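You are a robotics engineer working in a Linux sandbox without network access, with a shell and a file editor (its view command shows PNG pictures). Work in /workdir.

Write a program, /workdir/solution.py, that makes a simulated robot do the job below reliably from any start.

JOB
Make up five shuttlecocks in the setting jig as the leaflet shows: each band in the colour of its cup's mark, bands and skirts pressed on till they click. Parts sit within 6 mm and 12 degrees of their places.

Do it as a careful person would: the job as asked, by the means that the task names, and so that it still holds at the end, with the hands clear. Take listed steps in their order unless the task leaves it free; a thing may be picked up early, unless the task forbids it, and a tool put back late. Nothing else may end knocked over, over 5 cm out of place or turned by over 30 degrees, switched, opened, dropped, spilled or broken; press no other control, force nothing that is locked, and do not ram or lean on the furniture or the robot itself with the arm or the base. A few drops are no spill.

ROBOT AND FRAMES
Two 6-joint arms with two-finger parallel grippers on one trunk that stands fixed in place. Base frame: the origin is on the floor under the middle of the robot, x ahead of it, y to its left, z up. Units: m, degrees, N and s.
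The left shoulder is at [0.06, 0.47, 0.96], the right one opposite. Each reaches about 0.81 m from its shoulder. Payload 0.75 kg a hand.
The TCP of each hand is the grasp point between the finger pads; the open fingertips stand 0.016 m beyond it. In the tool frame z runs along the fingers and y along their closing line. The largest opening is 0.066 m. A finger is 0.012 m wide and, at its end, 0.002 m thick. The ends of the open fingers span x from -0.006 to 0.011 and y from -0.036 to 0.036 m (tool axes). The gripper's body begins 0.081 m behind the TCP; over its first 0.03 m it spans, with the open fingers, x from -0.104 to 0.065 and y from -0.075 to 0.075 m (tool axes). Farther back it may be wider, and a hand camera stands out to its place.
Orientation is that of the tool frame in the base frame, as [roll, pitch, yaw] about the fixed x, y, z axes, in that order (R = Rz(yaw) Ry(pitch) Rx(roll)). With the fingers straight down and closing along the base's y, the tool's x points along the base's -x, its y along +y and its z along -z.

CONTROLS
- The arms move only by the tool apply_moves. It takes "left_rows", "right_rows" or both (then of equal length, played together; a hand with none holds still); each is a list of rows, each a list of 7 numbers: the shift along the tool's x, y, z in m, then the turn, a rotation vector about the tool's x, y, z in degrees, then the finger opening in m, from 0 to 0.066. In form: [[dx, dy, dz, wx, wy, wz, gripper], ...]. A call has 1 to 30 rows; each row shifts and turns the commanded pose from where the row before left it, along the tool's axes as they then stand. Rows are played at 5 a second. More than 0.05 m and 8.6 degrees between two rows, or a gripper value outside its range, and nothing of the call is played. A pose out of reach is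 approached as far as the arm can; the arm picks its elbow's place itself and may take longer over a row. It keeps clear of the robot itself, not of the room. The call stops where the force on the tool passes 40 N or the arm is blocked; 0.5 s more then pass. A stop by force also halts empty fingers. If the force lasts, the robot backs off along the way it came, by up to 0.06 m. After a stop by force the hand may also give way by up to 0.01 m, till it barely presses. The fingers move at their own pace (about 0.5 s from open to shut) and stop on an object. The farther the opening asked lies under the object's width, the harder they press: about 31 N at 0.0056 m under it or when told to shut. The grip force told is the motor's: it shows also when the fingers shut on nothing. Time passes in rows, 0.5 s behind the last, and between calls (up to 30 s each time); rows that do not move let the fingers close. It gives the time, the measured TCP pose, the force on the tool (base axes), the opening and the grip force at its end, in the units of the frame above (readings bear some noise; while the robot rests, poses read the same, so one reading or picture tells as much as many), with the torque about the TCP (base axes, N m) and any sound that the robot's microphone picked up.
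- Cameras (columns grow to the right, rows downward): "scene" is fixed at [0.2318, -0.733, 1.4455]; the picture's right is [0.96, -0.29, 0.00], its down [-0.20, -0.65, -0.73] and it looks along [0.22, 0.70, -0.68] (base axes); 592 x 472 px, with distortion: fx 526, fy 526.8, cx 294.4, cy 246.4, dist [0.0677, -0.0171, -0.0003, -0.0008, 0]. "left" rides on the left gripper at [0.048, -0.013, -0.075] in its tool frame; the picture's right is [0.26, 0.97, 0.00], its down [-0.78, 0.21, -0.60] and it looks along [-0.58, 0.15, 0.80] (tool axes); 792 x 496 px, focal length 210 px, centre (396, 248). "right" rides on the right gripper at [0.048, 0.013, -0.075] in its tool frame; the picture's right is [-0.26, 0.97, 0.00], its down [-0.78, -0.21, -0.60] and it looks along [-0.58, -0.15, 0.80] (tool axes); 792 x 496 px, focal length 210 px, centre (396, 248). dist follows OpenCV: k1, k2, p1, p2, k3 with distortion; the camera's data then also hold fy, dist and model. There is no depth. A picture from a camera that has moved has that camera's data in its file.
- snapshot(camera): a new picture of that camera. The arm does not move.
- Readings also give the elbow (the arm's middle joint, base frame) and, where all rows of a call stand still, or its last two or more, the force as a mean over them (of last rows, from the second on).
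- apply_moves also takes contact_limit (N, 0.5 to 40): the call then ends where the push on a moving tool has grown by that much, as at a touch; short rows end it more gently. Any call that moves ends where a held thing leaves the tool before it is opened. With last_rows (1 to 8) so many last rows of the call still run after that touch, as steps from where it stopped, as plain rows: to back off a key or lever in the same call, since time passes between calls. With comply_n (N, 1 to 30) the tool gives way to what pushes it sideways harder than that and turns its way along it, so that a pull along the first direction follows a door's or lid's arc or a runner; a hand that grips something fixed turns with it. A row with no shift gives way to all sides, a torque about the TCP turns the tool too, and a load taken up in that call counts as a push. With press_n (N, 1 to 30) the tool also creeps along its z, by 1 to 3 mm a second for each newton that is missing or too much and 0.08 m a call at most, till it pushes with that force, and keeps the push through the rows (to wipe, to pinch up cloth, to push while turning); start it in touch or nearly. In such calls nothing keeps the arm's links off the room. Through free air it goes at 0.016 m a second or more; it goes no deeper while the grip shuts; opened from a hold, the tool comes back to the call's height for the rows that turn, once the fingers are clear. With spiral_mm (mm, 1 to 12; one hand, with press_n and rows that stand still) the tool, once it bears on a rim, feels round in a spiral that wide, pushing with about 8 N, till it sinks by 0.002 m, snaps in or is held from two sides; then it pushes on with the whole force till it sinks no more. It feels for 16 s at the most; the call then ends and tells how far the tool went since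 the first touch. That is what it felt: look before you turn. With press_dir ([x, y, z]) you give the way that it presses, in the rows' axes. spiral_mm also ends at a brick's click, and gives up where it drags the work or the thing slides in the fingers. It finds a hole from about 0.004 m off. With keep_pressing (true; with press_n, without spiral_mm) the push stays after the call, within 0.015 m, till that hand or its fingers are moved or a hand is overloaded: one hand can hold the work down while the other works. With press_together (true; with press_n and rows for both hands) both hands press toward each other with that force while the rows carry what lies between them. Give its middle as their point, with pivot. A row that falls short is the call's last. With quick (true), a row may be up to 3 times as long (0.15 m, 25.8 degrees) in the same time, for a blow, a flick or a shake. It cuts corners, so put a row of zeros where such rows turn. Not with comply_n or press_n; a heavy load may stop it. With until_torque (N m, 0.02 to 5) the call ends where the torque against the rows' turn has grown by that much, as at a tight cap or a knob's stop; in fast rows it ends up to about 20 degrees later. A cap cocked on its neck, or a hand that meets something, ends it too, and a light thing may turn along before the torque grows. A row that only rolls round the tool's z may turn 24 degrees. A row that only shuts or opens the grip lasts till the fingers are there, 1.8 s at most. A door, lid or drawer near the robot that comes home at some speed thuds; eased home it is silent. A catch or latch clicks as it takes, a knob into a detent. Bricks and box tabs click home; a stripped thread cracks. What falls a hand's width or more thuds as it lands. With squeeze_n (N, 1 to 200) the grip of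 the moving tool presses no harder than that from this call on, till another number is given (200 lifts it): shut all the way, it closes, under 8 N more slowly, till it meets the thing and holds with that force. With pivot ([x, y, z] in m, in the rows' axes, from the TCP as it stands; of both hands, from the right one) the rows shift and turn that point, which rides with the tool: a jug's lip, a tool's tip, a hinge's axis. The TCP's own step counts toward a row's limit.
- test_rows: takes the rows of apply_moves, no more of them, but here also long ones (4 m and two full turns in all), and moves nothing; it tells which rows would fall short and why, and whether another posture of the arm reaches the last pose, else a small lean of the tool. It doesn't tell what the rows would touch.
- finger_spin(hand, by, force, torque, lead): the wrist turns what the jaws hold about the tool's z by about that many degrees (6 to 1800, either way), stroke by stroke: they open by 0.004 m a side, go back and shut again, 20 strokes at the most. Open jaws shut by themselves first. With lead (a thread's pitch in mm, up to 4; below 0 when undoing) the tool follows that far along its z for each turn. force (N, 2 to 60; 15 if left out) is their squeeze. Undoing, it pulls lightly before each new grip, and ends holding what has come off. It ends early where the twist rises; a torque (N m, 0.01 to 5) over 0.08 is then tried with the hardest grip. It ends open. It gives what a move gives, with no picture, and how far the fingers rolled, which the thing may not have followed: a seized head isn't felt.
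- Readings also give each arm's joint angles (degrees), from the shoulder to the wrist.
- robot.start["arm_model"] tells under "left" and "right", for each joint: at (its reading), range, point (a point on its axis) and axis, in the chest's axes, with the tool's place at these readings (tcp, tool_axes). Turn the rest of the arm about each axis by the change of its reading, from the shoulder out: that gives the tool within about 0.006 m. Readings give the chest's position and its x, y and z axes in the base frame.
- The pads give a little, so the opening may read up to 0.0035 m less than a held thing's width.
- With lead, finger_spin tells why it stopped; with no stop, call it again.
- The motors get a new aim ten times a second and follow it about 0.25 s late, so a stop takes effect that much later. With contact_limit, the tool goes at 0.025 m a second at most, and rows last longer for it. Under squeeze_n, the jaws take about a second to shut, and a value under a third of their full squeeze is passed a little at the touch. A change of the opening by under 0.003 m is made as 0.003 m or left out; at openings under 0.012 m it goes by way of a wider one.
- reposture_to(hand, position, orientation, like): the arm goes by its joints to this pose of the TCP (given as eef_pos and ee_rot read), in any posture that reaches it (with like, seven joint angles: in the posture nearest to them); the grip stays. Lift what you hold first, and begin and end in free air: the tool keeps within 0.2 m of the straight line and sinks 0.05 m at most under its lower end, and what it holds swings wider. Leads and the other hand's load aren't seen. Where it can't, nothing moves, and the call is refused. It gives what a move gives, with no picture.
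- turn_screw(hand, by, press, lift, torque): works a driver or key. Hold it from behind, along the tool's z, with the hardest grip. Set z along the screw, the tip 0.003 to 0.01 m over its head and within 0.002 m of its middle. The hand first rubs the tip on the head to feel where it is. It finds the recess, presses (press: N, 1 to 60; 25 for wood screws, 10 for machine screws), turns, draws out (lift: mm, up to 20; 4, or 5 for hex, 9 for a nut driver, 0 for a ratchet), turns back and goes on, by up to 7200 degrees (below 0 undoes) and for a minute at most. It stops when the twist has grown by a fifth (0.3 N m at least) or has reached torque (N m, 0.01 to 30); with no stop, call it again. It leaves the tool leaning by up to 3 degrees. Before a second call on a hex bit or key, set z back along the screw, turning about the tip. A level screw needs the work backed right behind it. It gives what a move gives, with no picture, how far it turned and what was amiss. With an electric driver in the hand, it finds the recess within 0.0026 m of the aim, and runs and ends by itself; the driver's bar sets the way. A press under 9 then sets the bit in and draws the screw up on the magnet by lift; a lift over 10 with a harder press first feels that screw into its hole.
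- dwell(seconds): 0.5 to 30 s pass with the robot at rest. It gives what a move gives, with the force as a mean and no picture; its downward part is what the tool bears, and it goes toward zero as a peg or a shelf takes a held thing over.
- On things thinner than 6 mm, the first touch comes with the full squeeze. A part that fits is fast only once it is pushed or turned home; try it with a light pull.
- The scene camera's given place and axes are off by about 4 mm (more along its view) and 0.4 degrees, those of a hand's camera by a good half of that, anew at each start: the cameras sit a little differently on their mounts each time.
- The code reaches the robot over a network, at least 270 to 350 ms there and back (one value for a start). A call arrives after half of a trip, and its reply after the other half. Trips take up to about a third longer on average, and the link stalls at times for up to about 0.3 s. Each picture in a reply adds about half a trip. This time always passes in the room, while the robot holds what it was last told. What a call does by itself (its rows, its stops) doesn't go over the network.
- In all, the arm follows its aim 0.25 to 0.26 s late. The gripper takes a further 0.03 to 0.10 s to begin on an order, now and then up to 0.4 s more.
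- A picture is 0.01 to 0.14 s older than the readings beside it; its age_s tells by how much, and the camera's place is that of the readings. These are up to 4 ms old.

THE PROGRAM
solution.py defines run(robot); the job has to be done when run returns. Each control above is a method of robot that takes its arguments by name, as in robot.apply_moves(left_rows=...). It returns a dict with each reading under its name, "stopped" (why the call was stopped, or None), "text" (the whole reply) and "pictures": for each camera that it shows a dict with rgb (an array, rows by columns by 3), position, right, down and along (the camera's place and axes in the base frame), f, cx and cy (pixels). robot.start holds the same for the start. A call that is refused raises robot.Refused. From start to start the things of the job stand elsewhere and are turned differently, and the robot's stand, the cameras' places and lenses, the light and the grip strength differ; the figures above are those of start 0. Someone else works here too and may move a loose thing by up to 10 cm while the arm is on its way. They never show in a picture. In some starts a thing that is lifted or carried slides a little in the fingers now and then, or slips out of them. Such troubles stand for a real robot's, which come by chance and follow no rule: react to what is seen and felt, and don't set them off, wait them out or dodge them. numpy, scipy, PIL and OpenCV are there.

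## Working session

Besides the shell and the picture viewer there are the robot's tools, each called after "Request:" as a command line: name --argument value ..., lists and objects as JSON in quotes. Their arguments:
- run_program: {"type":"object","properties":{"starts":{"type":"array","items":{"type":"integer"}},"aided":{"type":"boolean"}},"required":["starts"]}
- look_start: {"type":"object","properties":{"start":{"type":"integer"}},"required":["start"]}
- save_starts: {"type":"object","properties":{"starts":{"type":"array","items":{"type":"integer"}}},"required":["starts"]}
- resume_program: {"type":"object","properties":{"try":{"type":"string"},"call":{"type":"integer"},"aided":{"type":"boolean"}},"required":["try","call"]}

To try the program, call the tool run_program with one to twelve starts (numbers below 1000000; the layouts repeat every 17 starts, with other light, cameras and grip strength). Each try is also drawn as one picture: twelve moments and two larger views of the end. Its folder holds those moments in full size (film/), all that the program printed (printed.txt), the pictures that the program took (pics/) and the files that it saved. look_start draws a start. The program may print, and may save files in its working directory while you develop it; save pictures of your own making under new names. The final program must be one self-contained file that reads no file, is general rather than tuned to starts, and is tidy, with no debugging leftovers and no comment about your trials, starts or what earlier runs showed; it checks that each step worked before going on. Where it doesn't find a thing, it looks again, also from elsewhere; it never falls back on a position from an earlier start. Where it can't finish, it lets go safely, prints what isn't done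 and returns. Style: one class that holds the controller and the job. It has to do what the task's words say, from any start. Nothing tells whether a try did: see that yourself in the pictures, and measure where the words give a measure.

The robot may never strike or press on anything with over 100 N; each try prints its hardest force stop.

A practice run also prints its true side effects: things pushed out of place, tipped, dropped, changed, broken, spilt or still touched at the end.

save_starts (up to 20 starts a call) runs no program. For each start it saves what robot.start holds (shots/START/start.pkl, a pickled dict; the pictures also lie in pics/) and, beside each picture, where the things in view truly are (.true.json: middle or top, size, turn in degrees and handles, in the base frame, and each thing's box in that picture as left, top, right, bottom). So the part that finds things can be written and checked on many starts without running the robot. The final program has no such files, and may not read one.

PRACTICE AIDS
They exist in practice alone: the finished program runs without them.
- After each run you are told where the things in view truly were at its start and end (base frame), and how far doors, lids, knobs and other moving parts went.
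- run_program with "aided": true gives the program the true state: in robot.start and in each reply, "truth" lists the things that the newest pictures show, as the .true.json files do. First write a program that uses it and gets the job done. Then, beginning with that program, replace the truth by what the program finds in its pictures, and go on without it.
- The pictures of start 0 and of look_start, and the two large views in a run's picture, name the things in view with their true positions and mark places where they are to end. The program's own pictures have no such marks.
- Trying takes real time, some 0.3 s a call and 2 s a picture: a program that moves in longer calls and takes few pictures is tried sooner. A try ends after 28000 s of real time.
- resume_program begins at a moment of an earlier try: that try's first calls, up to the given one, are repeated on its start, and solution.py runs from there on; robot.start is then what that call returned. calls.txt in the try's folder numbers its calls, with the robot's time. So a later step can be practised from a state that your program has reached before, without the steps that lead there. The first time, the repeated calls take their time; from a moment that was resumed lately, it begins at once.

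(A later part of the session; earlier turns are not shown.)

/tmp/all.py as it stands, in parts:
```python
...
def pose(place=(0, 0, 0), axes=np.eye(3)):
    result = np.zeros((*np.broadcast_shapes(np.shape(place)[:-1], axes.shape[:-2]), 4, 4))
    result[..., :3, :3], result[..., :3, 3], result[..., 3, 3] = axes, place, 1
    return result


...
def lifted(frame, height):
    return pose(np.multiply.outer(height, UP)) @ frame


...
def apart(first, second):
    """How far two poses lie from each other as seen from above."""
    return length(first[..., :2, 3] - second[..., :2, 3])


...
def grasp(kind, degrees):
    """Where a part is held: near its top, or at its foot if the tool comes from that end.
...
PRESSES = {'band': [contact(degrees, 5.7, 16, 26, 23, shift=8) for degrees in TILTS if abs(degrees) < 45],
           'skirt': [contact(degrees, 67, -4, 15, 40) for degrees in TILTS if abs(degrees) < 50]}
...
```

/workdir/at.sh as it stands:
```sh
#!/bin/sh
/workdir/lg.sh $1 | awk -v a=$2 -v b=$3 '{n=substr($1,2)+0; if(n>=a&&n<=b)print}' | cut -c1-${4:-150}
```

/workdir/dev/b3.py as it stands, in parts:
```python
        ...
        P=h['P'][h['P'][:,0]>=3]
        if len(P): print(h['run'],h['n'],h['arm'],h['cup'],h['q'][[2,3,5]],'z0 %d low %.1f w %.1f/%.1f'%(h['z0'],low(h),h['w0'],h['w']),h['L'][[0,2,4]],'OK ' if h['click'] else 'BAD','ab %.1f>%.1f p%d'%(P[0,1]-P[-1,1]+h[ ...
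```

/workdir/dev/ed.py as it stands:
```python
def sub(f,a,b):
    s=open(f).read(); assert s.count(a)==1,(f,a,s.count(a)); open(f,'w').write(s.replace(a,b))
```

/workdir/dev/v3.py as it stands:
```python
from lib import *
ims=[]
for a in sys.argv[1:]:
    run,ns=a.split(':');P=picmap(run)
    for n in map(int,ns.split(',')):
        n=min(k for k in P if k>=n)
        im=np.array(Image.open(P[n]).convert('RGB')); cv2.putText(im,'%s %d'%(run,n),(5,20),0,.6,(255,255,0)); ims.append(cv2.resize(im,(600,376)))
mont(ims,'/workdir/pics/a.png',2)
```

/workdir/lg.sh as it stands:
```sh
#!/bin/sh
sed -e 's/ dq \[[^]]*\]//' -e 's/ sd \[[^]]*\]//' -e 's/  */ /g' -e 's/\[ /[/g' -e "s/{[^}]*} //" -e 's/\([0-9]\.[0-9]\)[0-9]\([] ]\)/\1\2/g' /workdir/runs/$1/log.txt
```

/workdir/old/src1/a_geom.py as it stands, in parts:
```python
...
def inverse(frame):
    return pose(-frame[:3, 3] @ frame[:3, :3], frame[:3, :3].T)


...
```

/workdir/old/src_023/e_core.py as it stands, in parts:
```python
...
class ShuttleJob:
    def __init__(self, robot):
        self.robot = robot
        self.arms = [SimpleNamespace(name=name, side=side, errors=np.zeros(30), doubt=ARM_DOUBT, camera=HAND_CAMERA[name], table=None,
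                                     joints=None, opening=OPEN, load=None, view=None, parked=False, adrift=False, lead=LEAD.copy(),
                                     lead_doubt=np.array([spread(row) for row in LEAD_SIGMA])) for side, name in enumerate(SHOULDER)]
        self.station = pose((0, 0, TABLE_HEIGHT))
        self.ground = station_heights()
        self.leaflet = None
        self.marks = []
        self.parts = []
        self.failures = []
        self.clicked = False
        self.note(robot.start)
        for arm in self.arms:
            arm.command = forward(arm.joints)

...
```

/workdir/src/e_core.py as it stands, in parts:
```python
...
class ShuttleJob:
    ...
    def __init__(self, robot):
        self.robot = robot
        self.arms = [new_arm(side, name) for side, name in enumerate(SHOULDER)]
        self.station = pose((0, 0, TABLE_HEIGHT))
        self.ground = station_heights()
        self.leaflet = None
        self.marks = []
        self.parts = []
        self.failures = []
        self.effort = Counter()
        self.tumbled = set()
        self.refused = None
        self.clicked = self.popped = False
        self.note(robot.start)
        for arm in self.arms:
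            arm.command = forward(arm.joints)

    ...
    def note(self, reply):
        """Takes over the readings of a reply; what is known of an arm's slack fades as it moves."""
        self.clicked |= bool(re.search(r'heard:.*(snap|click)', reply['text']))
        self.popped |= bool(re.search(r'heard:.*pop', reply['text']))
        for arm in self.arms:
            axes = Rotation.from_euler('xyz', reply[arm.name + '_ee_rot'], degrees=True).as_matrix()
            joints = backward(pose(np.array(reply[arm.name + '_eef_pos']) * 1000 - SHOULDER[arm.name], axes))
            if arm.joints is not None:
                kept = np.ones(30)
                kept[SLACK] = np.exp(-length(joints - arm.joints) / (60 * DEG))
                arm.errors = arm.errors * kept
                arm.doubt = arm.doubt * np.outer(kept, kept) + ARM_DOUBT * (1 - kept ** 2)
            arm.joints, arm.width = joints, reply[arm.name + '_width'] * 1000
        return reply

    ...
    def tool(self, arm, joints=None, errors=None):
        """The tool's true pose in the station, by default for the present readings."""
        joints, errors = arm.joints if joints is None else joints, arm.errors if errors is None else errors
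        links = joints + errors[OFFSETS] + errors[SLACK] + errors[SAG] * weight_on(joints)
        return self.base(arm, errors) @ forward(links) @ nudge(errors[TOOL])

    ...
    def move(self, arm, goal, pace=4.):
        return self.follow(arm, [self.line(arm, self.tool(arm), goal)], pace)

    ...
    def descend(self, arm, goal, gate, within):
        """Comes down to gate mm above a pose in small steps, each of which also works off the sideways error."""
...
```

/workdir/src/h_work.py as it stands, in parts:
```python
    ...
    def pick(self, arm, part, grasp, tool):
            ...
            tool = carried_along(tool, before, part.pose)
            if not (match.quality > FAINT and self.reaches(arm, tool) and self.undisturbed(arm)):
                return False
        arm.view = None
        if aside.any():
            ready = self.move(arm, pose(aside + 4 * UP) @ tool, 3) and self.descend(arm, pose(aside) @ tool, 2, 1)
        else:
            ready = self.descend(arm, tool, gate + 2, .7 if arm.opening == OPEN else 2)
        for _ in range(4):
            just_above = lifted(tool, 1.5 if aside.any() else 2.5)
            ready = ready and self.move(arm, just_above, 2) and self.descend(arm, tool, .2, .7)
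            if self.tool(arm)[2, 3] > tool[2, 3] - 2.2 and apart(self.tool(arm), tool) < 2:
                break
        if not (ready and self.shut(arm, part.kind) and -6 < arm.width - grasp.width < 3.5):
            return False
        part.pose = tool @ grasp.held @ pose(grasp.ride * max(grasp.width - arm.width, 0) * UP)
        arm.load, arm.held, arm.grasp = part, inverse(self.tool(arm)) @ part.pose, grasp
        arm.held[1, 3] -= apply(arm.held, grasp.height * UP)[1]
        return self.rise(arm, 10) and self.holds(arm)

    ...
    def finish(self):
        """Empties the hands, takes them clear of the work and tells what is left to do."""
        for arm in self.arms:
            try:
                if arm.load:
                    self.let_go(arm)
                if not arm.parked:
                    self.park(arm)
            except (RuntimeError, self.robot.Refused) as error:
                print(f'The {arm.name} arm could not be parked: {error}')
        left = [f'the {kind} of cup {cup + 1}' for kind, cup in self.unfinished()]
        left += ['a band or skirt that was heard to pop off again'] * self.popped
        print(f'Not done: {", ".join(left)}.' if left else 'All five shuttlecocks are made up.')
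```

View /workdir/pics/a.png

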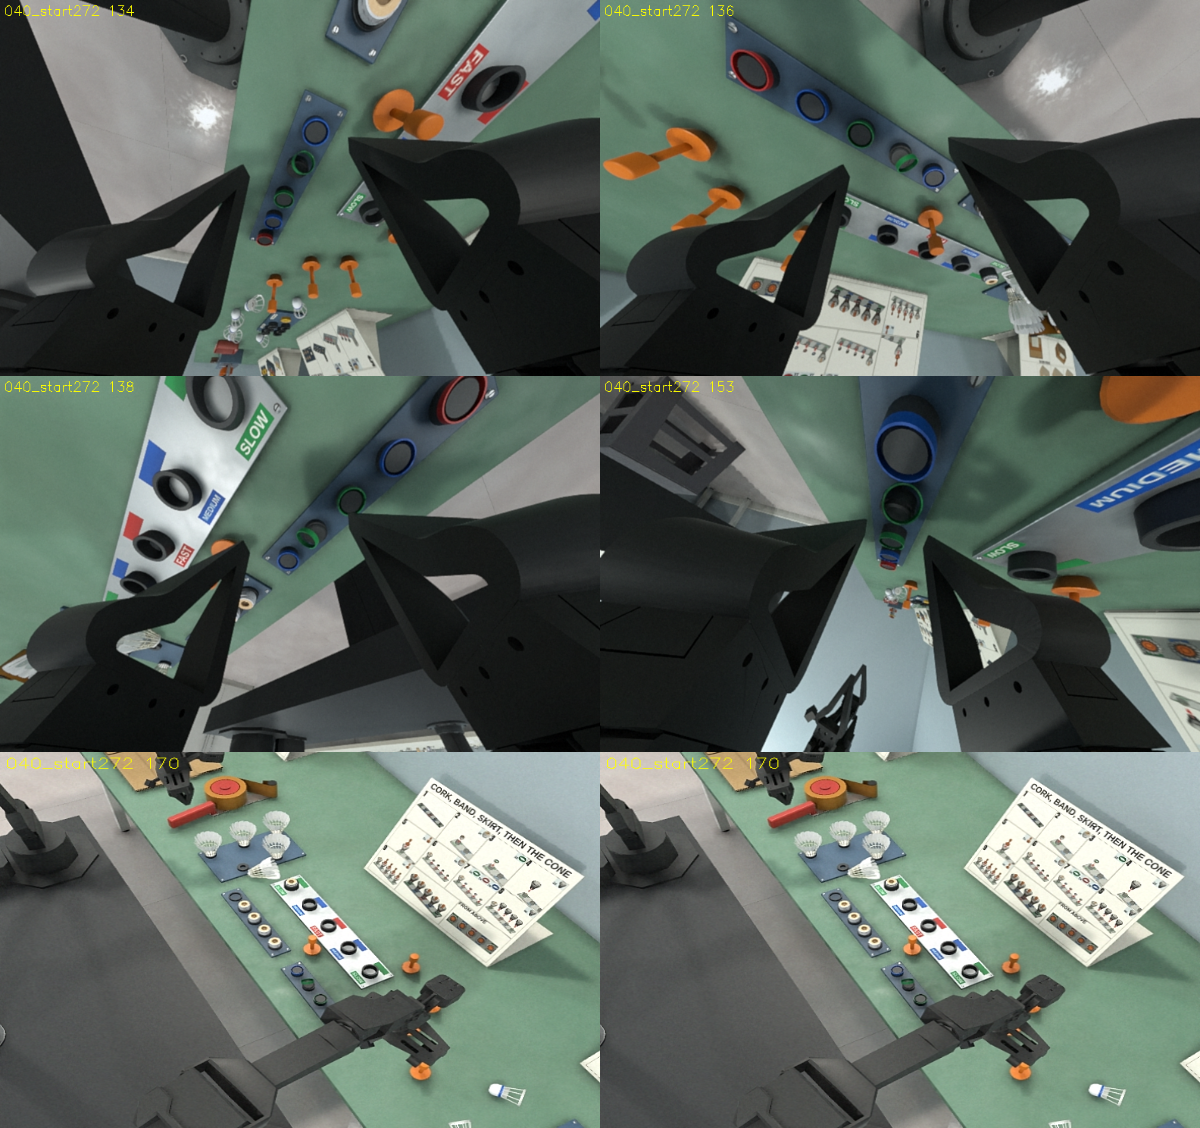

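```bash
cd /workdir/dev && cat > b9.py <<'E'
import glob,re,sys
for f in sorted(sum([glob.glob('/workdir/runs/%s*/log.txt'%r) for r in sys.argv[1:]],[]),key=lambda f:(int(f.split('start')[1][:-8])%17 in (0,11),int(f.split('start')[1][:-8])%17 in (3,7,13,16),f)):
    cur=None;n=int(f.split('start')[1][:-8])
    for l in open(f):
        l=re.sub(r'\s+',' ',l).replace('[ ','[')
        m=re.match(r'\[(\d+)\] PICK (left|right) band (\w+).*?\[(.*?)\]/(\d+) grasp (\d+) q \[(.*)\]',l)
        if m: cur=m
        g=re.match(r'\[(\d+)\] grip . 0 w (\S+) (\S+) at \[(.*?)\]',l)
        if cur and g:
            print(n,n%17,cur.group(2)[0],cur.group(4).split()[1],'g'+cur.group(6),cur.group(7).replace('.',''),'calls',int(g.group(1))-int(cur.group(1)),'w',g.group(2));break
E
python b9.py 024 033 034 035 039; ../at.sh 039_start255 78 100 170; OMP_NUM_THREADS=1 python v3.py 040_start272:194,198,212,243
```

```text
103 1 r -122. g8 47 39 101 -2 36 0 calls 16 w 25.8
108 6 r -122. g0 42 37 103 -2 41 2 calls 16 w 26.0
111 9 r -122. g8 45 38 102 4 33 -1 calls 15 w 25.8
175 5 r -122. g8 48 37 103 -0 30 2 calls 10 w 26.2
176 6 r -122. g0 42 37 103 -2 41 3 calls 16 w 26.9
178 8 r -122. g0 45 41 95 4 44 -0 calls 11 w 26.2
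180 10 r -122. g0 46 42 94 1 47 -2 calls 12 w 26.2
182 12 r -122. g0 48 41 95 -2 43 -2 calls 11 w 26.2
184 14 r -122. g0 46 42 94 -0 47 -4 calls 9 w 26.2
195 8 r -122. g0 45 41 96 4 44 -0 calls 14 w 26.4
210 6 r -122. g8 43 34 110 -4 30 5 calls 11 w 26.9
256 1 r -122. g0 47 42 94 -2 47 1 calls 11 w 26.2
261 6 r -122. g8 43 34 110 -4 30 5 calls 10 w 26.4
263 8 r -122. g0 45 41 96 4 44 0 calls 10 w 26.2
105 3 l -122. g21 -57 75 31 1 51 6 calls 16 w 26.3
109 7 l -122. g21 -54 74 31 -6 54 9 calls 7 w 26.1
115 13 l -122. g21 -54 74 32 -6 51 7 calls 8 w 26.4
118 16 l -122. g21 -55 74 31 -2 52 7 calls 7 w 26.4
166 13 l -122. g21 -54 74 32 -6 51 7 calls 7 w 26.2
169 16 l -122. g21 -55 75 31 -2 52 7 calls 13 w 27.0
173 3 l -122. g21 -57 75 30 1 52 6 calls 9 w 27.0
177 7 l -122. g21 -54 74 31 -6 54 9 calls 9 w 26.9
183 13 l -122. g27 -54 69 44 -7 39 8 calls 13 w 26.9
190 3 l -122. g27 -56 70 43 -0 38 7 calls 8 w 26.7
194 7 l -122. g27 -56 69 42 2 41 -9 calls 9 w 26.3
200 13 l -122. g27 -54 69 44 -7 39 8 calls 7 w 26.9
203 16 l -122. g27 -55 69 43 -4 39 8 calls 8 w 26.7
207 3 l -122. g27 -56 70 43 -0 39 7 calls 7 w 26.8
211 7 l -122. g27 -56 69 43 2 41 -9 calls 8 w 26.4
254 16 l -122. g27 -55 69 43 -4 39 8 calls 10 w 26.9
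258 3 l -122. g27 -56 70 43 -0 39 7 calls 13 w 26.8
262 7 l -122. g27 -56 69 43 2 41 -9 calls 8 w 26.2
268 13 l -122. g27 -54 69 44 -7 39 8 calls 8 w 26.9
102 0 l -122. g27 -62 75 31 1 47 -5 calls 7 w 26.2
164 11 l -122. g27 -59 75 32 -4 48 -0 calls 11 w 26.7
187 0 l -122. g27 -62 75 31 1 47 -4 calls 10 w 26.7
181 11 l -122. g27 -59 75 32 -4 48 -0 calls 8 w 27.0
198 11 l -122. g27 -59 75 32 -4 48 -1 calls 12 w 26.7
204 0 l -122. g27 -62 75 31 1 47 -4 calls 9 w 26.9
255 0 l -122. g27 -62 75 31 1 47 -5 calls 14 w 26.7
[78] go l at [-0.5 -120.6 46.6] err [0.3 0.2 2. ] top 105 w 38.0
[79] look l band pick innov [-0.1 0. -0.1] [0. 0. -0.] 164 0.75
[79] refine band [0. -122. 16.]/0 step [0.5 -0.7 -0.7] [-6. -3.9] q 0.79/72 
[79] refine cone [61.5 -28.6 0. ]/0 step [-1.2 -0.3 0.8] [-0.1 -0.4] q 0.42/187 
[80] push 0 z 42.7 err [-0.4 -0.3 -1.3] F [-20. 1. 3.] w 38.0
[81] go l at [-1.2 -120.8 37.6] err [0.1 -0.5 0.9] top 43 w 38.0
[82] push 0 z 36.5 err [1.2 0. 1.4] F [-1. 0. 3.] w 38.0
[83] push 0 z 35.1 err [0.9 -0.1 0.7] F [-15. -0. 2.] w 38.0
[84] push 0 z 32.2 err [-2.5 -0.1 -2.2] F [14. -0. -6.] w 38.0
[85] push 0 z 36.4 err [0.4 -0.2 2.7] F [-8. -0. -1.] w 38.0
[86] push 0 z 31.4 err [-1.2 -0.1 -3. ] F [17. -1. -3.] w 38.0
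[87] push 0 z 34.1 err [-0.5 -0.9 0.4] F [-14. -0. 3.] w 38.0
[88] push 0 z 33.6 err [-0.4 -0.6 -0.2] F [25. 0. -7.] w 38.0
[89] grip l 0 w 26.7 8.1 at [-1.9 -118.9 34.3]
[90] grip l 20 w 26.1 31.1 at [-1.3 -120. 35.1]
[91] go l at [-1.3 -119.6 45.5] err [-0.3 0.2 0.4] top 45 w 26.1
[91] PUT 0 [130. 188. 25.]/0 q [-29. 48. 85. -23. 23. 36.]
[93] go l at [128.5 188.3 65.1] err [0.7 -1.3 0.8] top 106 w 26.1
[94] look l band put innov [-0.3 0.1 -0. ] [0.1 0.1 0.1] 231 0.78
[94] LOAD [0.2 -0.1 0.3] [0.1 -1.3] q 0.7 w 26.1 
[95] go l at [128.8 190.4 55.8] err [0.6 0.5 0.7] top 65 w 26.1
[96] push 0 z 54.2 err [0.9 1. 0.9] F [0. 1. 2.] w 26.1
[97] push 0 z 53.6 err [1.3 1.4 1.9] F [1. -0. 4.] w 26.1
[98] push 0 z 50.9 err [-0.1 0.2 -0.2] F [-4. -1. 3.] w 26.1
[99] push 0 z 50.9 err [-0. 0.8 1.4] F [-2. 1. 3.] w 26.1
[100] push 1 z 48.9 err [-0.4 -0.1 -0.7] F [-3. -0. 4.] w 26.1
```

View /workdir/pics/a.png

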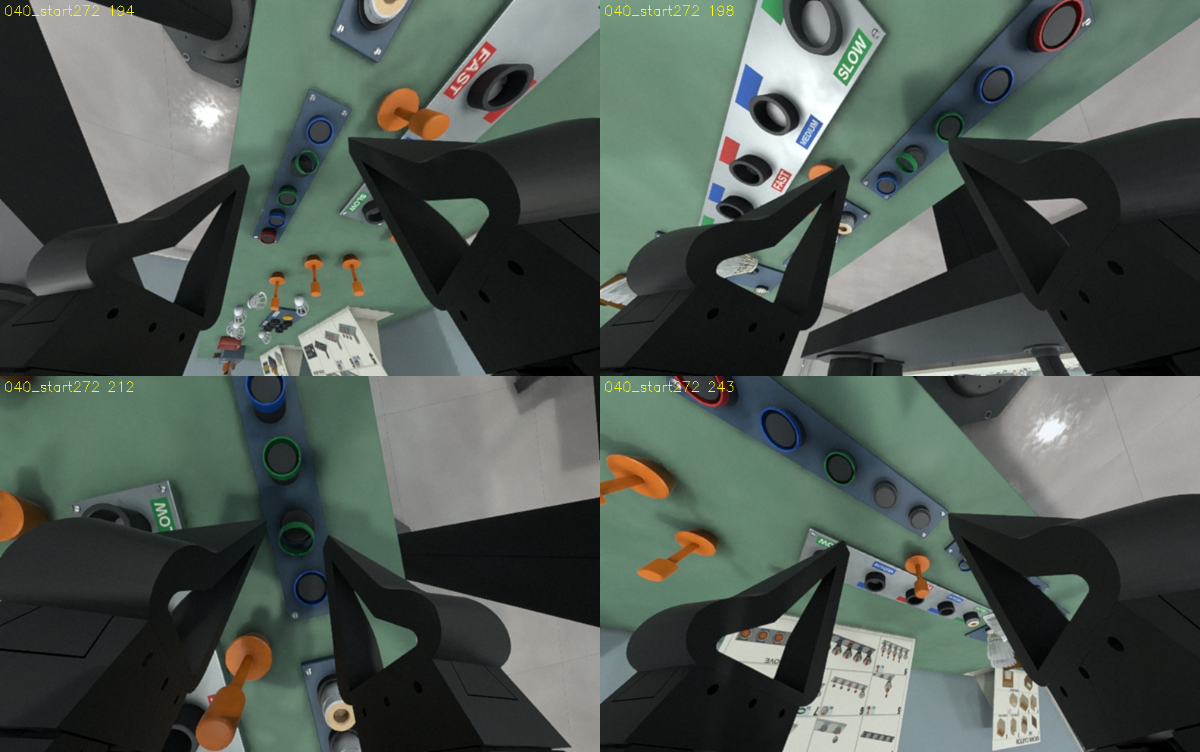

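```bash
cd /workdir/dev && python - <<'E'
L=[l.split() for l in open('/workdir/runs/040_start272/calls.txt')]
s=''
for a,l in zip(L[600:],L[601:860]):
    s+=' [%s]'%l[0] if l[3][0]=='s' else ' r' if l[3][0]=='r' else ' %.1f'%(float(l[1])-float(a[1]))
print(s)
s=''
for a,l in zip(L[150:],L[151:230]):
    s+=' [%s]'%l[0] if l[3][0]=='s' else ' r' if l[3][0]=='r' else ' %.1f'%(float(l[1])-float(a[1]))
print(s)
E
grep -l "heard:.*pop" ../runs/*/log.txt; grep -h "heard:" ../runs/*/log.txt | sed 's/.*heard://' | sort | uniq -c; cat x13.py x14.py
```

```text
 [602] 5.1 [604] 3.1 2.4 2.1 1.4 4.0 4.6 [611] 3.4 2.0 2.2 1.4 1.5 2.2 1.4 1.8 1.6 2.0 1.9 2.4 1.8 2.2 4.8 [627] 6.2 [629] 4.9 [631] 2.0 2.2 1.6 3.0 2.6 4.2 2.9 1.8 2.0 1.6 3.0 6.0 [644] 3.0 2.1 1.6 1.6 1.6 1.6 1.8 1.5 1.8 2.3 4.5 [656] 6.8 r 6.8 2.4 [661] 5.8 [663] 2.9 2.4 1.9 1.9 3.5 4.6 [670] 2.5 1.6 1.8 1.6 1.7 1.6 2.2 2.4 4.2 1.8 2.8 4.7 1.4 3.6 7.5 2.6 r 6.2 [689] 5.2 [691] 1.8 2.4 2.2 1.8 1.5 3.2 6.8 1.0 [700] 2.7 1.6 1.5 2.0 1.8 1.8 1.6 1.6 3.9 2.3 6.8 2.6 1.4 3.0 5.0 [716] 5.6 [718] 2.4 1.8 1.4 2.5 2.2 3.2 5.0 [726] 2.7 1.6 1.5 1.4 2.0 1.6 1.8 2.5 1.4 2.2 2.6 4.4 2.0 4.2 6.2 r [743] 3.4 [745] 3.9 [747] 4.9 [749] 5.0 [751] 4.2 [753] 5.8 r 5.2 [757] 4.4 [759] 4.2 [761] 4.8 [763] 3.9 [765] 36.0 [767] 6.4 [769] 6.2 [771] 36.9 2.2 [774] 5.8 [776] 6.6 [778] 7.0 2.6 [781] 6.5 [783] 6.0 [785] 7.1 1.2 r 6.8 1.7 [791] 6.8 [793] 6.4 [795] 7.0 3.2 [798] 6.4 [800] 6.8 [802] 7.1 4.4 [805] 6.6 [807] 6.2 [809] 36.1 r [812] 3.4 [814] 3.8 [816] 4.8 [818] 4.8 [820] 4.2 [822] 5.6 r 5.4 [826] 4.4 [828] 4.2 [830] 4.6 [832] 3.8 [834] 36.1 [836] 6.4 [838] 6.2 [840] 6.5 r 5.6 [844] 6.4 [846] 6.4 [848] 36.3 r 5.8 [852] 5.8 [854] 6.6 [856] 7.0 2.6 [859] 6.2
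 4.8 [153] 2.3 3.6 3.8 1.3 1.4 1.6 1.4 1.4 2.9 3.4 1.2 1.8 3.6 6.8 1.4 r [170] 3.4 [172] 3.8 [174] 4.8 [176] 4.8 [178] 4.2 [180] 5.8 r 5.2 [184] 4.2 [186] 4.2 [188] 4.8 [190] 3.8 [192] 35.9 [194] 6.6 [196] 6.4 [198] 7.1 2.3 r 6.7 1.8 [204] 6.4 [206] 6.2 [208] 12.4 [210] 5.3 [212] 3.9 2.0 1.4 1.3 2.4 1.6 1.4 1.4 5.2 1.2 6.8 r 6.8 2.6 r [228] 3.6 [230]
../runs/021_start18/log.txt
      1  snap', 'stopped in row 13 (left hand): the force on the tool passed its limit at 40 N (the readings are from after the stop); the commanded pose is now the measured one']
    779  snap']
      1  snap, pop', 'stopped in row 10 (left hand): the force on the tool passed its limit at 41 N (the readings are from after the stop); the commanded pose is now the measured one']
      1  thud', 'DROPPED in row 6 of 18']
      1  thud', 'DROPPED in row 8 of 18']
      1  thud', 'stopped in row 12 (left hand): the held thing left the tool; the commanded pose is now the measured one']
      1  thud', 'stopped in row 15 (right hand): the held thing left the tool; the commanded pose is now the measured one']
     12  thud']
      1  thud, thud', 'DROPPED in row 9 of 24']
      1  thud, thud, thud', 'DROPPED in row 8 of 19']
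del STEPS[4:]
class X1(X):
    def missing(s):
        needed = Counter(s.wanted(kind, cup) for kind in KINDS for cup in range(5))
        return needed - Counter((part.kind, part.colour) for part in s.parts)
    def go(s):
        try: s.work()
        finally: s.finish()
def run(robot): X1(robot).main()
STEPS[:] = [(kind, cup) for kind in ('cork', 'band') for cup in (0, 1, 2, 3, 4)]
ALL = list(PRESSES['band'])
class X1(X):
    def missing(s):
        needed = Counter(s.wanted(kind, cup) for kind in KINDS for cup in range(5))
        return needed - Counter((part.kind, part.colour) for part in s.parts)
    def pick(s, arm, part, grasp, tool):
        return super().pick(arm, part, grasp, lifted(tool, 2.2) if s.unfinished() == [('band', 4)] else tool)
    def put(s, arm, place, cup=None):
        if s.unfinished() == [('band', 4)] and cup == 4:
            s.travel(arm, lifted(place @ inverse(arm.held), 20)); s.check_load(arm); s.clicked = False
            for off in ((3, 0, 0), (0, 3, 0), (-4, 0, 0), (5, 2, 0)):
                if s.holds(arm): s.press(arm, place @ pose(off) @ inverse(arm.held), 14, 12); s.rise(arm, 10)
            s.say('NOTE abuse', s.holds(arm)); s.release(arm); raise RuntimeError('end')
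        FIRM['band'] = 3 if cup in (0, 1, 2, 3) and s.refused != cup else 27
        r = super().put(arm, place, cup); FIRM['band'] = 27; return r
    def press_home(s, part, cup):
        PRESSES['band'] = ALL[-4:] if cup == 2 else ALL
        return super().press_home(part, cup)
    def go(s):
        try: s.work()
        finally: s.finish()
def run(robot): X1(robot).main()
```

```bash
cd /workdir && n=$(grep "heard:.*pop" runs/021_start18/log.txt | sed 's/\[\([0-9]*\)\].*/\1/'); ./at.sh 021_start18 $((n-8)) $((n+5)) 190; cat runs/021_start18/printed.txt | head -5; cat > dev/b10.py <<'E'
import glob,re,sys,numpy as np
rows=[]
for f in sorted(sum([glob.glob('/workdir/runs/%s*/log.txt'%r) for r in sys.argv[1:]],[])):
    L=[re.sub(r'\s+',' ',l).replace('[ ','[') for l in open(f)]
    T={int(l.split()[0]):float(l.split()[1]) for l in open(f.replace('log.txt','calls.txt'))}
    for i,l in enumerate(L):
        if re.match(r'\[\d+\] PRESS \d+ calls.*click True',l) and ' w 2' in l:
            P=[re.match(r'\[(\d+)\] push (\d+) z (\S+) err \[(.*?)\] F \[(.*?)\] w (\S+)',x) for x in L[i-5:i]];P=[p for p in P if p]
            a,b=P[-2:];n=int(b.group(1))
            e=np.array(b.group(4).split(),float);F=np.array(b.group(5).split(),float)
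            rows.append((np.hypot(*e[:2]),f.split('/')[-2],n,'push',a.group(2),'dt %.1f %.1f'%(T[n-1]-T[n-2],T[n]-T[n-1]),'Fclick',a.group(5),'relief',b.group(4),'F',b.group(5)))
print(len(rows),np.percentile([r[0] for r in rows],[50,90,99]))
for r in sorted(rows)[-10:]: print(*r[1:])
print(sorted(float(r[5].split()[1]) for r in rows)[-12:],sorted(float(r[5].split()[2]) for r in rows)[-12:])
E
python dev/b10.py 024 033 034 035 039
```

```text
[754] push 1 z 96.5 err [-2.2 -1.6 -3.8] Fz -5 w 40.1
[755] push 0 z 94.3 err [0.6 -0.9 -0.8] Fz 1 w 39.7
[756] push 0 z 94.1 err [0.4 -0.8 1.2] Fz -2 w 39.3
[757] push 1 z 93.7 err [-0.2 0.1 1. ] Fz 3 w 39.3
[758] push 3 z 93.6 err [0.7 -0. 1.3] Fz 6 w 39.3
[759] push 6 z 93.0 err [0.4 0.2 0.8] Fz 10 w 39.3
[760] push 6 z 92.8 err [0. 0. 1.2] Fz 9 w 39.3
[761] push 9 z 92.6 err [-0.3 0.1 1.2] Fz 11 w 39.1
[762] TEXT STOP ['heard: snap, pop', 'stopped in row 10 (left hand): the force on the tool passed its limit at 41 N (the readings are from after the stop); the commanded pose is now the meas
[762] push 12 z 90.7 err [1.8 -8.5 -0.5] Fz 1 w 35.5
[762] PRESS TIPS 19 calls above 2.8 push 12 click True w 35.5
[763] grip l 24 w 23.8 0.0 at [132.9 14.7 91.7]
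[765] go l at [137.5 15.8 175.4] err [2. 4.3 17.7] top 158 w 23.8
[767] HOME L22 ok true [1. -3. 0.9]/5
[767] PICK left skirt [20. 392. 7.]/0 grasp 8 q [-23. 20. 120. 0. 32. -2.]
calls 1007 clock 2448.3 cpu 52 real 1747Traceback (most recent call last):
  File "/workdir/dev/b10.py", line 9, in <module>
    a,b=P[-2:];n=int(b.group(1))
    ^^^
ValueError: not enough values to unpack (expected 2, got 0)
```

```bash
cd /workdir && python dev/b10.py 033 034 035 038 039; grep -h -A1 -B4 "snap" runs/039_start255/log.txt | sed 's/  */ /g' | grep -E "push|snap" | sed -n 13,40p
```

```text
132 [0.36055513 0.6677696  0.92195445]
034_start181 423 push 18 dt 6.8 4.8 Fclick -4. -1. 23. relief -0.6 0.4 -0.2 F 14. -1. -8.
034_start182 637 push 15 dt 1.8 6.1 Fclick 5. 0. 19. relief -0.6 0.4 0.8 F 8. -0. -4.
034_start190 102 push 15 dt 6.9 1.4 Fclick -5. 0. 20. relief -0.7 -0.2 0.7 F 10. 1. -7.
034_start194 753 push 12 dt 6.8 1.8 Fclick 8. 1. 17. relief -0.7 -0.2 0.7 F 19. 0. -5.
034_start181 453 push 18 dt 6.9 3.0 Fclick 6. -0. 26. relief -0.1 0.8 0.1 F 17. -1. -6.
034_start183 414 push 15 dt 6.8 2.1 Fclick 3. -2. 20. relief -0.8 0.2 1.  F 4. 0. -4.
033_start177 429 push 15 dt 6.8 3.0 Fclick 7. 0. 20. relief -0.9 0.1 0.6 F -0. 0. -10.
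033_start187 383 push 18 dt 6.9 2.5 Fclick 7. 0. 23. relief -0.6 -0.7 0.6 F -0. -0. -6.
039_start256 414 push 9 dt 2.2 5.1 Fclick 10. -2. 15. relief -0.6 -0.7 0.1 F 17. 0. 1.
033_start177 459 push 9 dt 6.9 1.6 Fclick 10. -0. 16. relief -1.1 -0.1 0.7 F -0. 0. -5.
[6.9, 6.9, 6.9, 6.9, 6.9, 7.0, 7.0, 7.0, 7.0, 7.0, 7.1, 7.1] [6.6, 6.6, 6.6, 6.7, 6.8, 6.8, 6.9, 6.9, 6.9, 6.9, 7.0, 7.0]
[393] push 3 z 45.3 err [ 0.3 -0.7 1.6] F [17. -2. -1.] w 26.1
[394] push 6 z 45.2 err [ 0.2 -0.4 1.3] F [ 4. -1. 6.] w 26.1
[395] push 9 z 45.1 err [-0.7 -0.3 1.3] F [-9. -1. 13.] w 26.1
[396] push 12 z 45.0 err [-0.1 -0.2 1.3] F [ 5. -1. 17.] w 26.1
[397] TEXT None ['heard: snap']
[397] push 15 z 43.9 err [-0.1 -0.2 0.3] F [-9. -1. 20.] w 26.1
[424] push 0 z 44.5 err [ 1.1 -0. 1.1] F [3. 1. 0.] w 25.8
[425] push 1 z 44.7 err [0.2 0. 1.6] F [-5. -0. 4.] w 25.8
[426] push 3 z 44.6 err [0.6 0. 1.3] F [-6. -0. 7.] w 25.8
[427] push 6 z 44.1 err [1.1 0.1 0.9] F [ 9. 1. 11.] w 25.8
[428] TEXT None ['heard: snap']
[428] push 9 z 43.2 err [0.6 0. 0.5] F [14. -0. 14.] w 25.8
[456] push 3 z 44.3 err [ 0.3 -0.3 1.3] F [-4. -0. 8.] w 25.8
[457] push 6 z 44.2 err [ 0.3 -0.3 1.3] F [-3. -0. 13.] w 25.8
[458] push 9 z 44.2 err [ 0.3 -0.2 1.4] F [ 6. 0. 15.] w 25.8
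[459] push 12 z 44.1 err [ 0.3 -0.2 1.3] F [ 7. -0. 17.] w 25.8
[460] TEXT None ['heard: snap']
[460] push 15 z 43.0 err [-0.1 -0.2 0.3] F [ 9. -1. 19.] w 25.8
[498] push 0 z 43.7 err [-0.1 0.1 1.4] F [11. 0. 2.] w 25.5
[499] push 1 z 43.5 err [0.3 0. 1.2] F [ 4. -1. 8.] w 25.5
[500] push 3 z 43.6 err [-0.1 0.1 1.5] F [-4. 0. 8.] w 25.5
[501] push 6 z 43.4 err [-0.2 -0. 1.2] F [-7. 0. 11.] w 25.5
[502] TEXT None ['heard: snap']
[502] push 9 z 42.3 err [-0.1 -0.3 0.3] F [ 6. 1. 12.] w 25.5
[592] push 6 z 91.7 err [-0.2 -0. 1. ] F [-4. -0. 13.] w 38.9
[593] push 9 z 91.6 err [-0.3 -0.1 1.3] F [-2. -0. 15.] w 38.9
[594] push 12 z 91.5 err [-0.5 -0.2 1.3] F [-7. -1. 17.] w 38.9
[595] push 15 z 91.4 err [-0.4 -0.4 1.3] F [ 1. 0. 20.] w 38.9
```

```bash
cd /workdir/dev && cat > b11.py <<'E'
from lib import *
import collections
E=collections.defaultdict(list);G=[]
for f in sorted(sum([glob.glob('/workdir/runs/%s*/log.txt'%r) for r in sys.argv[1:]],[])):
    cur=None;last=None
    for l in open(f):
        l=re.sub(r'\s+',' ',l).replace('[ ','[')
        m=re.match(r'\[(\d+)\] PICK (left|right) (\w+) .*?\[(.*?)\]/(\d+) grasp (\d+) q \[(.*)\]',l)
        if m: cur=dict(run=f.split('/')[-2],n=int(m.group(1)),kind=m.group(3),at=np.array(m.group(4).split(),float),tilt=int(m.group(5)),g=int(m.group(6)),q=np.array(m.group(7).split(),float),steps=0,z=None);last=None
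        p=re.match(r'\[(\d+)\] push (\d+) z (\S+) err \[(.*?)\]',l)
        if cur and p:
            e=np.array(p.group(4).split(),float);E[np.digitize(cur['q'][2],(33,37,41,46,55,70,90))].append(e);cur['steps']+=1;cur['z']=float(p.group(3));cur['e']=e
        p=re.match(r'\[(\d+)\] go . at \[(.*?)\] err \[(.*?)\]',l)
        if cur and p: cur['z']=float(p.group(2).split()[2]);cur['e']=np.array(p.group(3).split(),float)
        if last and p and 'rise' not in last: last['rise']=np.array(p.group(3).split(),float)
        g=re.match(r'\[(\d+)\] grip . 0 w (\S+) (\S+) at \[(.*?)\]',l)
        if cur and g:
            if cur['tilt']==0:
                zt=[(pose(cur['at'])@inverse(grasp(cur['kind'],s*cur['g']).held))[2,3] for s in (1,-1)]
                cur['dz']=cur['z']-zt[0],cur['z']-zt[1];cur['w']=float(g.group(2));G.append(cur);last=cur
            cur=None
        if last and ('left the tool' in l or 'FAILED' in l): last['bad']=True
for k in sorted(E): e=np.array(E[k]);print('elbow bin',k,len(e),'rms',np.sqrt((e**2).mean(0)).round(2),'|z|>2',(abs(e[:,2])>2).mean().round(2))
B=[c for c in G if c['kind']=='band' and c['run']>='038']
print([(c['run'][-3:],c['g'],int(c['q'][2]),int(c['q'][5]),c['steps'],'%.1f/%.1f'%c['dz'],'%.1f'%c['rise'][0],*(['BAD'] if c.get('bad') else [])) for c in B if 'rise' in c].__repr__().replace("'",'').replace(', ',' '))
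for k in range(8):
    C=[c for c in G if np.digitize(c['q'][2],(33,37,41,46,55,70,90))==k and 'rise' in c]
    print(k,len(C),'steps %.1f'%np.mean([c['steps'] for c in C]),'>=7: %.2f'%np.mean([c['steps']>=7 for c in C]),'rise err',np.sqrt(np.mean([c['rise']**2 for c in C],0)).round(1),collections.Counter(c['kind'] for c in C).most_common())
E
OMP_NUM_THREADS=1 python b11.py 033 034 035 038 039
```

```text
elbow bin 0 165 rms [27.14  0.86 11.5 ] |z|>2 0.42
elbow bin 1 137 rms [1.   0.55 1.76] |z|>2 0.25
elbow bin 2 158 rms [0.94 0.53 1.56] |z|>2 0.22
elbow bin 3 332 rms [0.96 0.55 1.38] |z|>2 0.12
elbow bin 4 315 rms [0.84 1.11 1.31] |z|>2 0.13
elbow bin 5 280 rms [1.18 1.05 1.56] |z|>2 0.18
elbow bin 6 596 rms [0.86 0.49 0.88] |z|>2 0.04
elbow bin 7 781 rms [0.77 0.46 0.68] |z|>2 0.01
[(203 27 43 8 5 1.4/3.9 -1.1) (203 21 52 -7 0 1.0/3.0 0.1) (203 48 66 -137 1 -0.1/4.0 -0.8) (203 21 65 10 3 0.4/2.4 0.3) (203 33 81 -114 3 -0.4/2.7 -0.5) (203 21 85 -12 3 2.0/4.0 1.3) (224 27 43 7 2 -1.7/0.8 -0.1) (224 21 51 10 5 0.9/2.9 0.3) (224 15 98 -1 1 0.9/2.3 1.5) (224 27 44 -2 1 0.5/3.0 0.7) (224 33 81 118 2 -0.5/2.6 0.4) (224 15 82 -5 2 2.6/4.0 0.3) (234 27 44 8 2 -0.1/2.4 -0.1) (234 15 43 -6 1 0.8/2.2 1.9) (234 21 100 -50 2 0.4/2.4 -0.1) (234 21 45 1 2 1.1/3.1 -0.1) (234 33 56 -43 1 -3.3/-0.2 -0.6 BAD) (234 33 40 16 3 1.0/4.1 -0.0) (234 21 87 -5 4 1.2/3.2 1.1) (241 27 43 7 7 1.2/3.7 -0.5) (241 21 52 10 1 1.1/3.1 0.8) (241 15 98 -1 3 -0.0/1.4 0.7) (241 27 44 -2 4 -0.7/1.8 -0.5) (241 33 81 118 2 0.3/3.4 -0.3) (241 15 82 -5 1 2.9/4.3 -0.9) (245 27 42 -9 2 0.2/2.7 -0.7) (245 21 52 -4 2 -0.4/1.6 0.8) (245 15 97 17 1 0.1/1.5 0.7) (245 27 38 -36 1 -0.0/2.5 -0.4) (245 33 81 117 1 1.1/4.2 -1.0) (245 21 87 14 1 1.5/3.5 -2.0) (251 27 44 8 3 0.4/2.9 1.3) (251 15 43 -5 3 -0.1/1.3 2.1) (251 21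 100 -50 2 -0.2/1.8 -1.1) (251 27 54 2 4 1.3/3.8 -1.0) (251 33 56 -43 3 -2.8/0.3 -3.8) (251 21 87 -5 2 1.9/3.9 0.3) (254 27 43 8 4 -0.9/1.6 0.5) (254 21 52 -7 1 0.9/2.9 0.1) (254 21 100 -33 2 -0.1/1.9 -1.3) (254 27 52 23 5 -0.3/2.2 -0.6) (254 33 81 -114 3 -0.3/2.8 -1.1) (254 21 85 -12 4 -0.8/1.2 -0.8) (255 27 31 -5 8 -0.6/1.9 -0.3) (255 27 53 -1 2 1.3/3.8 1.9) (255 27 104 -121 2 -0.0/2.5 1.2) (255 15 107 -17 2 0.9/2.3 -0.6) (255 8 93 -5 2 0.2/1.0 -0.6) (256 0 94 1 3 -0.2/-0.2 -0.4) (256 15 42 -15 3 -0.3/1.1 -0.1) (256 27 43 8 7 2.2/4.7 1.1) (256 8 121 -8 2 0.3/1.1 0.1) (256 8 116 2 3 -0.6/0.2 -1.4) (256 0 102 -4 3 -0.4/-0.4 -0.1) (258 27 43 7 7 0.3/2.8 -1.6) (258 21 52 10 2 0.5/2.5 -0.5) (258 15 98 -1 2 -0.0/1.4 -1.2) (258 27 38 -39 9 -0.4/2.1 -2.6) (258 33 81 118 2 0.8/3.9 0.1) (258 15 82 -5 7 -0.0/1.4 -0.7) (261 8 110 5 2 -0.3/0.5 0.0) (261 15 46 -52 1 0.3/1.7 1.1) (261 15 108 -6 1 -0.2/1.2 0.9) (261 8 126 10 1 0.1/0.9 0.7 BAD) (261 8 62 -3 3 0.3/1.1 0.5) (261 0 116 1 2 -0.4/-0.4 -0.1) (261 0 110 -4 1 -0.5/-0.5 -0.1) (262 27 43 -9 2 0.9/3.4 -0.6) (262 27 60 -6 2 0.4/2.9 -0.1) (262 15 97 17 2 -0.2/1.2 0.1) (262 27 43 1 5 -1.1/1.4 -0.5) (262 33 81 118 2 -0.4/2.7 -0.2) (262 21 87 14 1 0.6/2.6 -1.0) (263 0 96 0 2 -0.9/-0.9 1.5) (263 15 44 -12 3 -0.4/1.0 -1.6) (263 27 46 -9 2 -1.4/1.1 1.2) (263 8 123 25 1 0.4/1.2 1.3) (263 0 111 1 2 -0.1/-0.1 0.8) (263 0 104 -5 1 -1.0/-1.0 1.5) (268 27 44 8 2 0.6/3.1 1.8) (268 21 53 -7 4 -1.2/0.8 -0.2) (268 15 97 2 6 -0.6/0.8 0.8) (268 27 45 -1 7 1.2/3.7 0.3) (268 33 76 -113 1 -0.2/2.9 -0.0) (268 21 87 -5 0 1.2/3.2 -0.7)]
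0 32 steps 4.1 >=7: 0.22 rise err [1.2 0.4 1.9] [('band', 13), ('cork', 12), ('cone', 5), ('skirt', 2)]
1 25 steps 4.9 >=7: 0.28 rise err [0.9 0.5 1.9] [('cone', 14), ('skirt', 5), ('cork', 4), ('band', 2)]
2 30 steps 4.2 >=7: 0.23 rise err [1.  0.4 2.2] [('band', 10), ('skirt', 8), ('cone', 7), ('cork', 5)]
3 99 steps 3.1 >=7: 0.13 rise err [1.  0.4 2.1] [('band', 42), ('cone', 27), ('cork', 16), ('skirt', 14)]
4 87 steps 3.2 >=7: 0.14 rise err [1.1 0.5 2.1] [('cone', 32), ('band', 28), ('cork', 17), ('skirt', 10)]
5 78 steps 3.1 >=7: 0.06 rise err [1.2 0.6 1.4] [('cone', 36), ('cork', 19), ('skirt', 12), ('band', 11)]
6 195 steps 3.0 >=7: 0.09 rise err [1.  0.4 1.7] [('cork', 69), ('skirt', 58), ('band', 39), ('cone', 29)]
7 292 steps 2.6 >=7: 0.04 rise err [0.8 0.4 1.2] [('band', 87), ('skirt', 86), ('cork', 73), ('cone', 46)]
```

```bash
cd /workdir/dev && PYTHONPATH=. python - <<'E'
from ed import sub
sub('../src/e_core.py','''        self.clicked |= bool(re.search(r'heard:.*(snap|click)', reply['text']))
        self.popped |= bool(re.search(r'heard:.*pop', reply['text']))
''','''        for sound in re.findall('snap|click|pop', ''.join(re.findall('heard:.*', reply['text']))):
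            self.clicked = sound != 'pop'
            self.clicks += 1 if self.clicked else -1
''')
sub('../src/e_core.py','''"""Takes over the readings of a reply; what is known of an arm's slack fades as it moves."""''','''"""Takes over a reply. A pop undoes a click, and what is known of an arm's slack fades as it moves."""''')
sub('../src/e_core.py','''        self.clicked = self.popped = False
''','''        self.clicked = False
        self.clicks = 0
''')
sub('../src/h_work.py','''        left += ['a band or skirt that was heard to pop off again'] * self.popped
''','''        if self.clicks < sum(part.kind in PRESSES and part.cup is not None for part in self.parts):
            left.append('a band or skirt that was heard to pop off again')
''')
sub('../src/h_work.py','''        for _ in range(4):
            just_above = lifted(tool, 1.5 if aside.any() else 2.5)
            ready = ready and self.move(arm, just_above, 2) and self.descend(arm, tool, .2, .7)
            if self.tool(arm)[2, 3] > tool[2, 3] - 2.2 and apart(self.tool(arm), tool) < 2:
                break
''','''        just_above, too_high = lifted(tool, 1.5 if aside.any() else 2.5), 1.5 if part.kind == 'band' else np.inf
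        for _ in range(5):
            ready = ready and self.move(arm, just_above, 2) and self.descend(arm, tool, .2, .7)
            if -2.2 < self.tool(arm)[2, 3] - tool[2, 3] < too_high and apart(self.tool(arm), tool) < 2:
                break
''')
E
grep -n "popped" ../src/*.py x*.py; cat j5.py | head -40
```

```text
import re,glob,sys,numpy as np
rows=[]
for f in sorted(glob.glob('/workdir/runs/0[234]*/log.txt')):
    run=f.split('/')[3]
    if run[:3]<(sys.argv[1:] or ['021'])[0] or run[:3] in('022','023','025','026','027','028','030'): continue
    cur=None
    for l in open(f):
        l=re.sub(r'\s+',' ',l).replace('[ ','[').replace(' ]',']')
        m=re.match(r'\[(\d+)\] (.*)',l)
        if not m: continue
        n,t=m.groups()
        if t.startswith('PICK ') and 'FAILED' not in t: arm,kind=t.split()[1:3]; g=int(re.search(r'grasp (-?\d+)',t).group(1)); tilt=int(re.search(r'\]/(\d+)',t).group(1))
        elif t.startswith('PUT') and ' q ' in t: cur=dict(kind=kind,g=g,e=float(re.search(r' q \[(.*?)\]',t).group(1).split()[2]),cup=t.split()[1],n=0,go=[],click=False,tilt=tilt,jump=0)
        elif cur is None: continue
        elif t.startswith('go '): cur['go'].append(float(re.search(r'err \[(.*?)\]',t).group(1).split()[2]))
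        elif t.startswith('push'): cur['jump']=max(cur['jump'],abs(float(re.search(r'err \[(.*?)\]',t).group(1).split()[2])))
        elif t.startswith('PRESS'): cur['n']+=1; cur['click']='True' in t
        elif t.startswith('PUT'):
            if cur['n'] and cur['tilt']==0: rows.append(dict(cur,ok='ok' in t))
            cur=None
def show(r): return '%3d retry %2d fail %d go>5 %2d jump>5 %2d'%(len(r),sum(x['n']>1 for x in r),sum(not x['ok'] for x in r),sum(max(map(abs,x['go'][:2]))>5 for x in r),sum(x['jump']>5 for x in r))+(' noclick %d'%sum(not x['click'] and x['cup']!='None' for x in r) if r[0]['kind']=='band' else '')
for kind in 'cork band skirt cone'.split():
    R=[x for x in rows if x['kind']==kind]
    for (lo,hi),(a,b) in zip(((20,34),(34,40),(40,48),(48,60),(60,150)),((0,9),(9,16),(16,22),(22,28),(28,60))):
        r=[x for x in R if lo<=x['e']<hi];s=[x for x in R if a<=x['g']<b]
        print(kind,'e<%d'%hi,show(r) if r else '','| g<%d'%b,show(s) if s else '')
```

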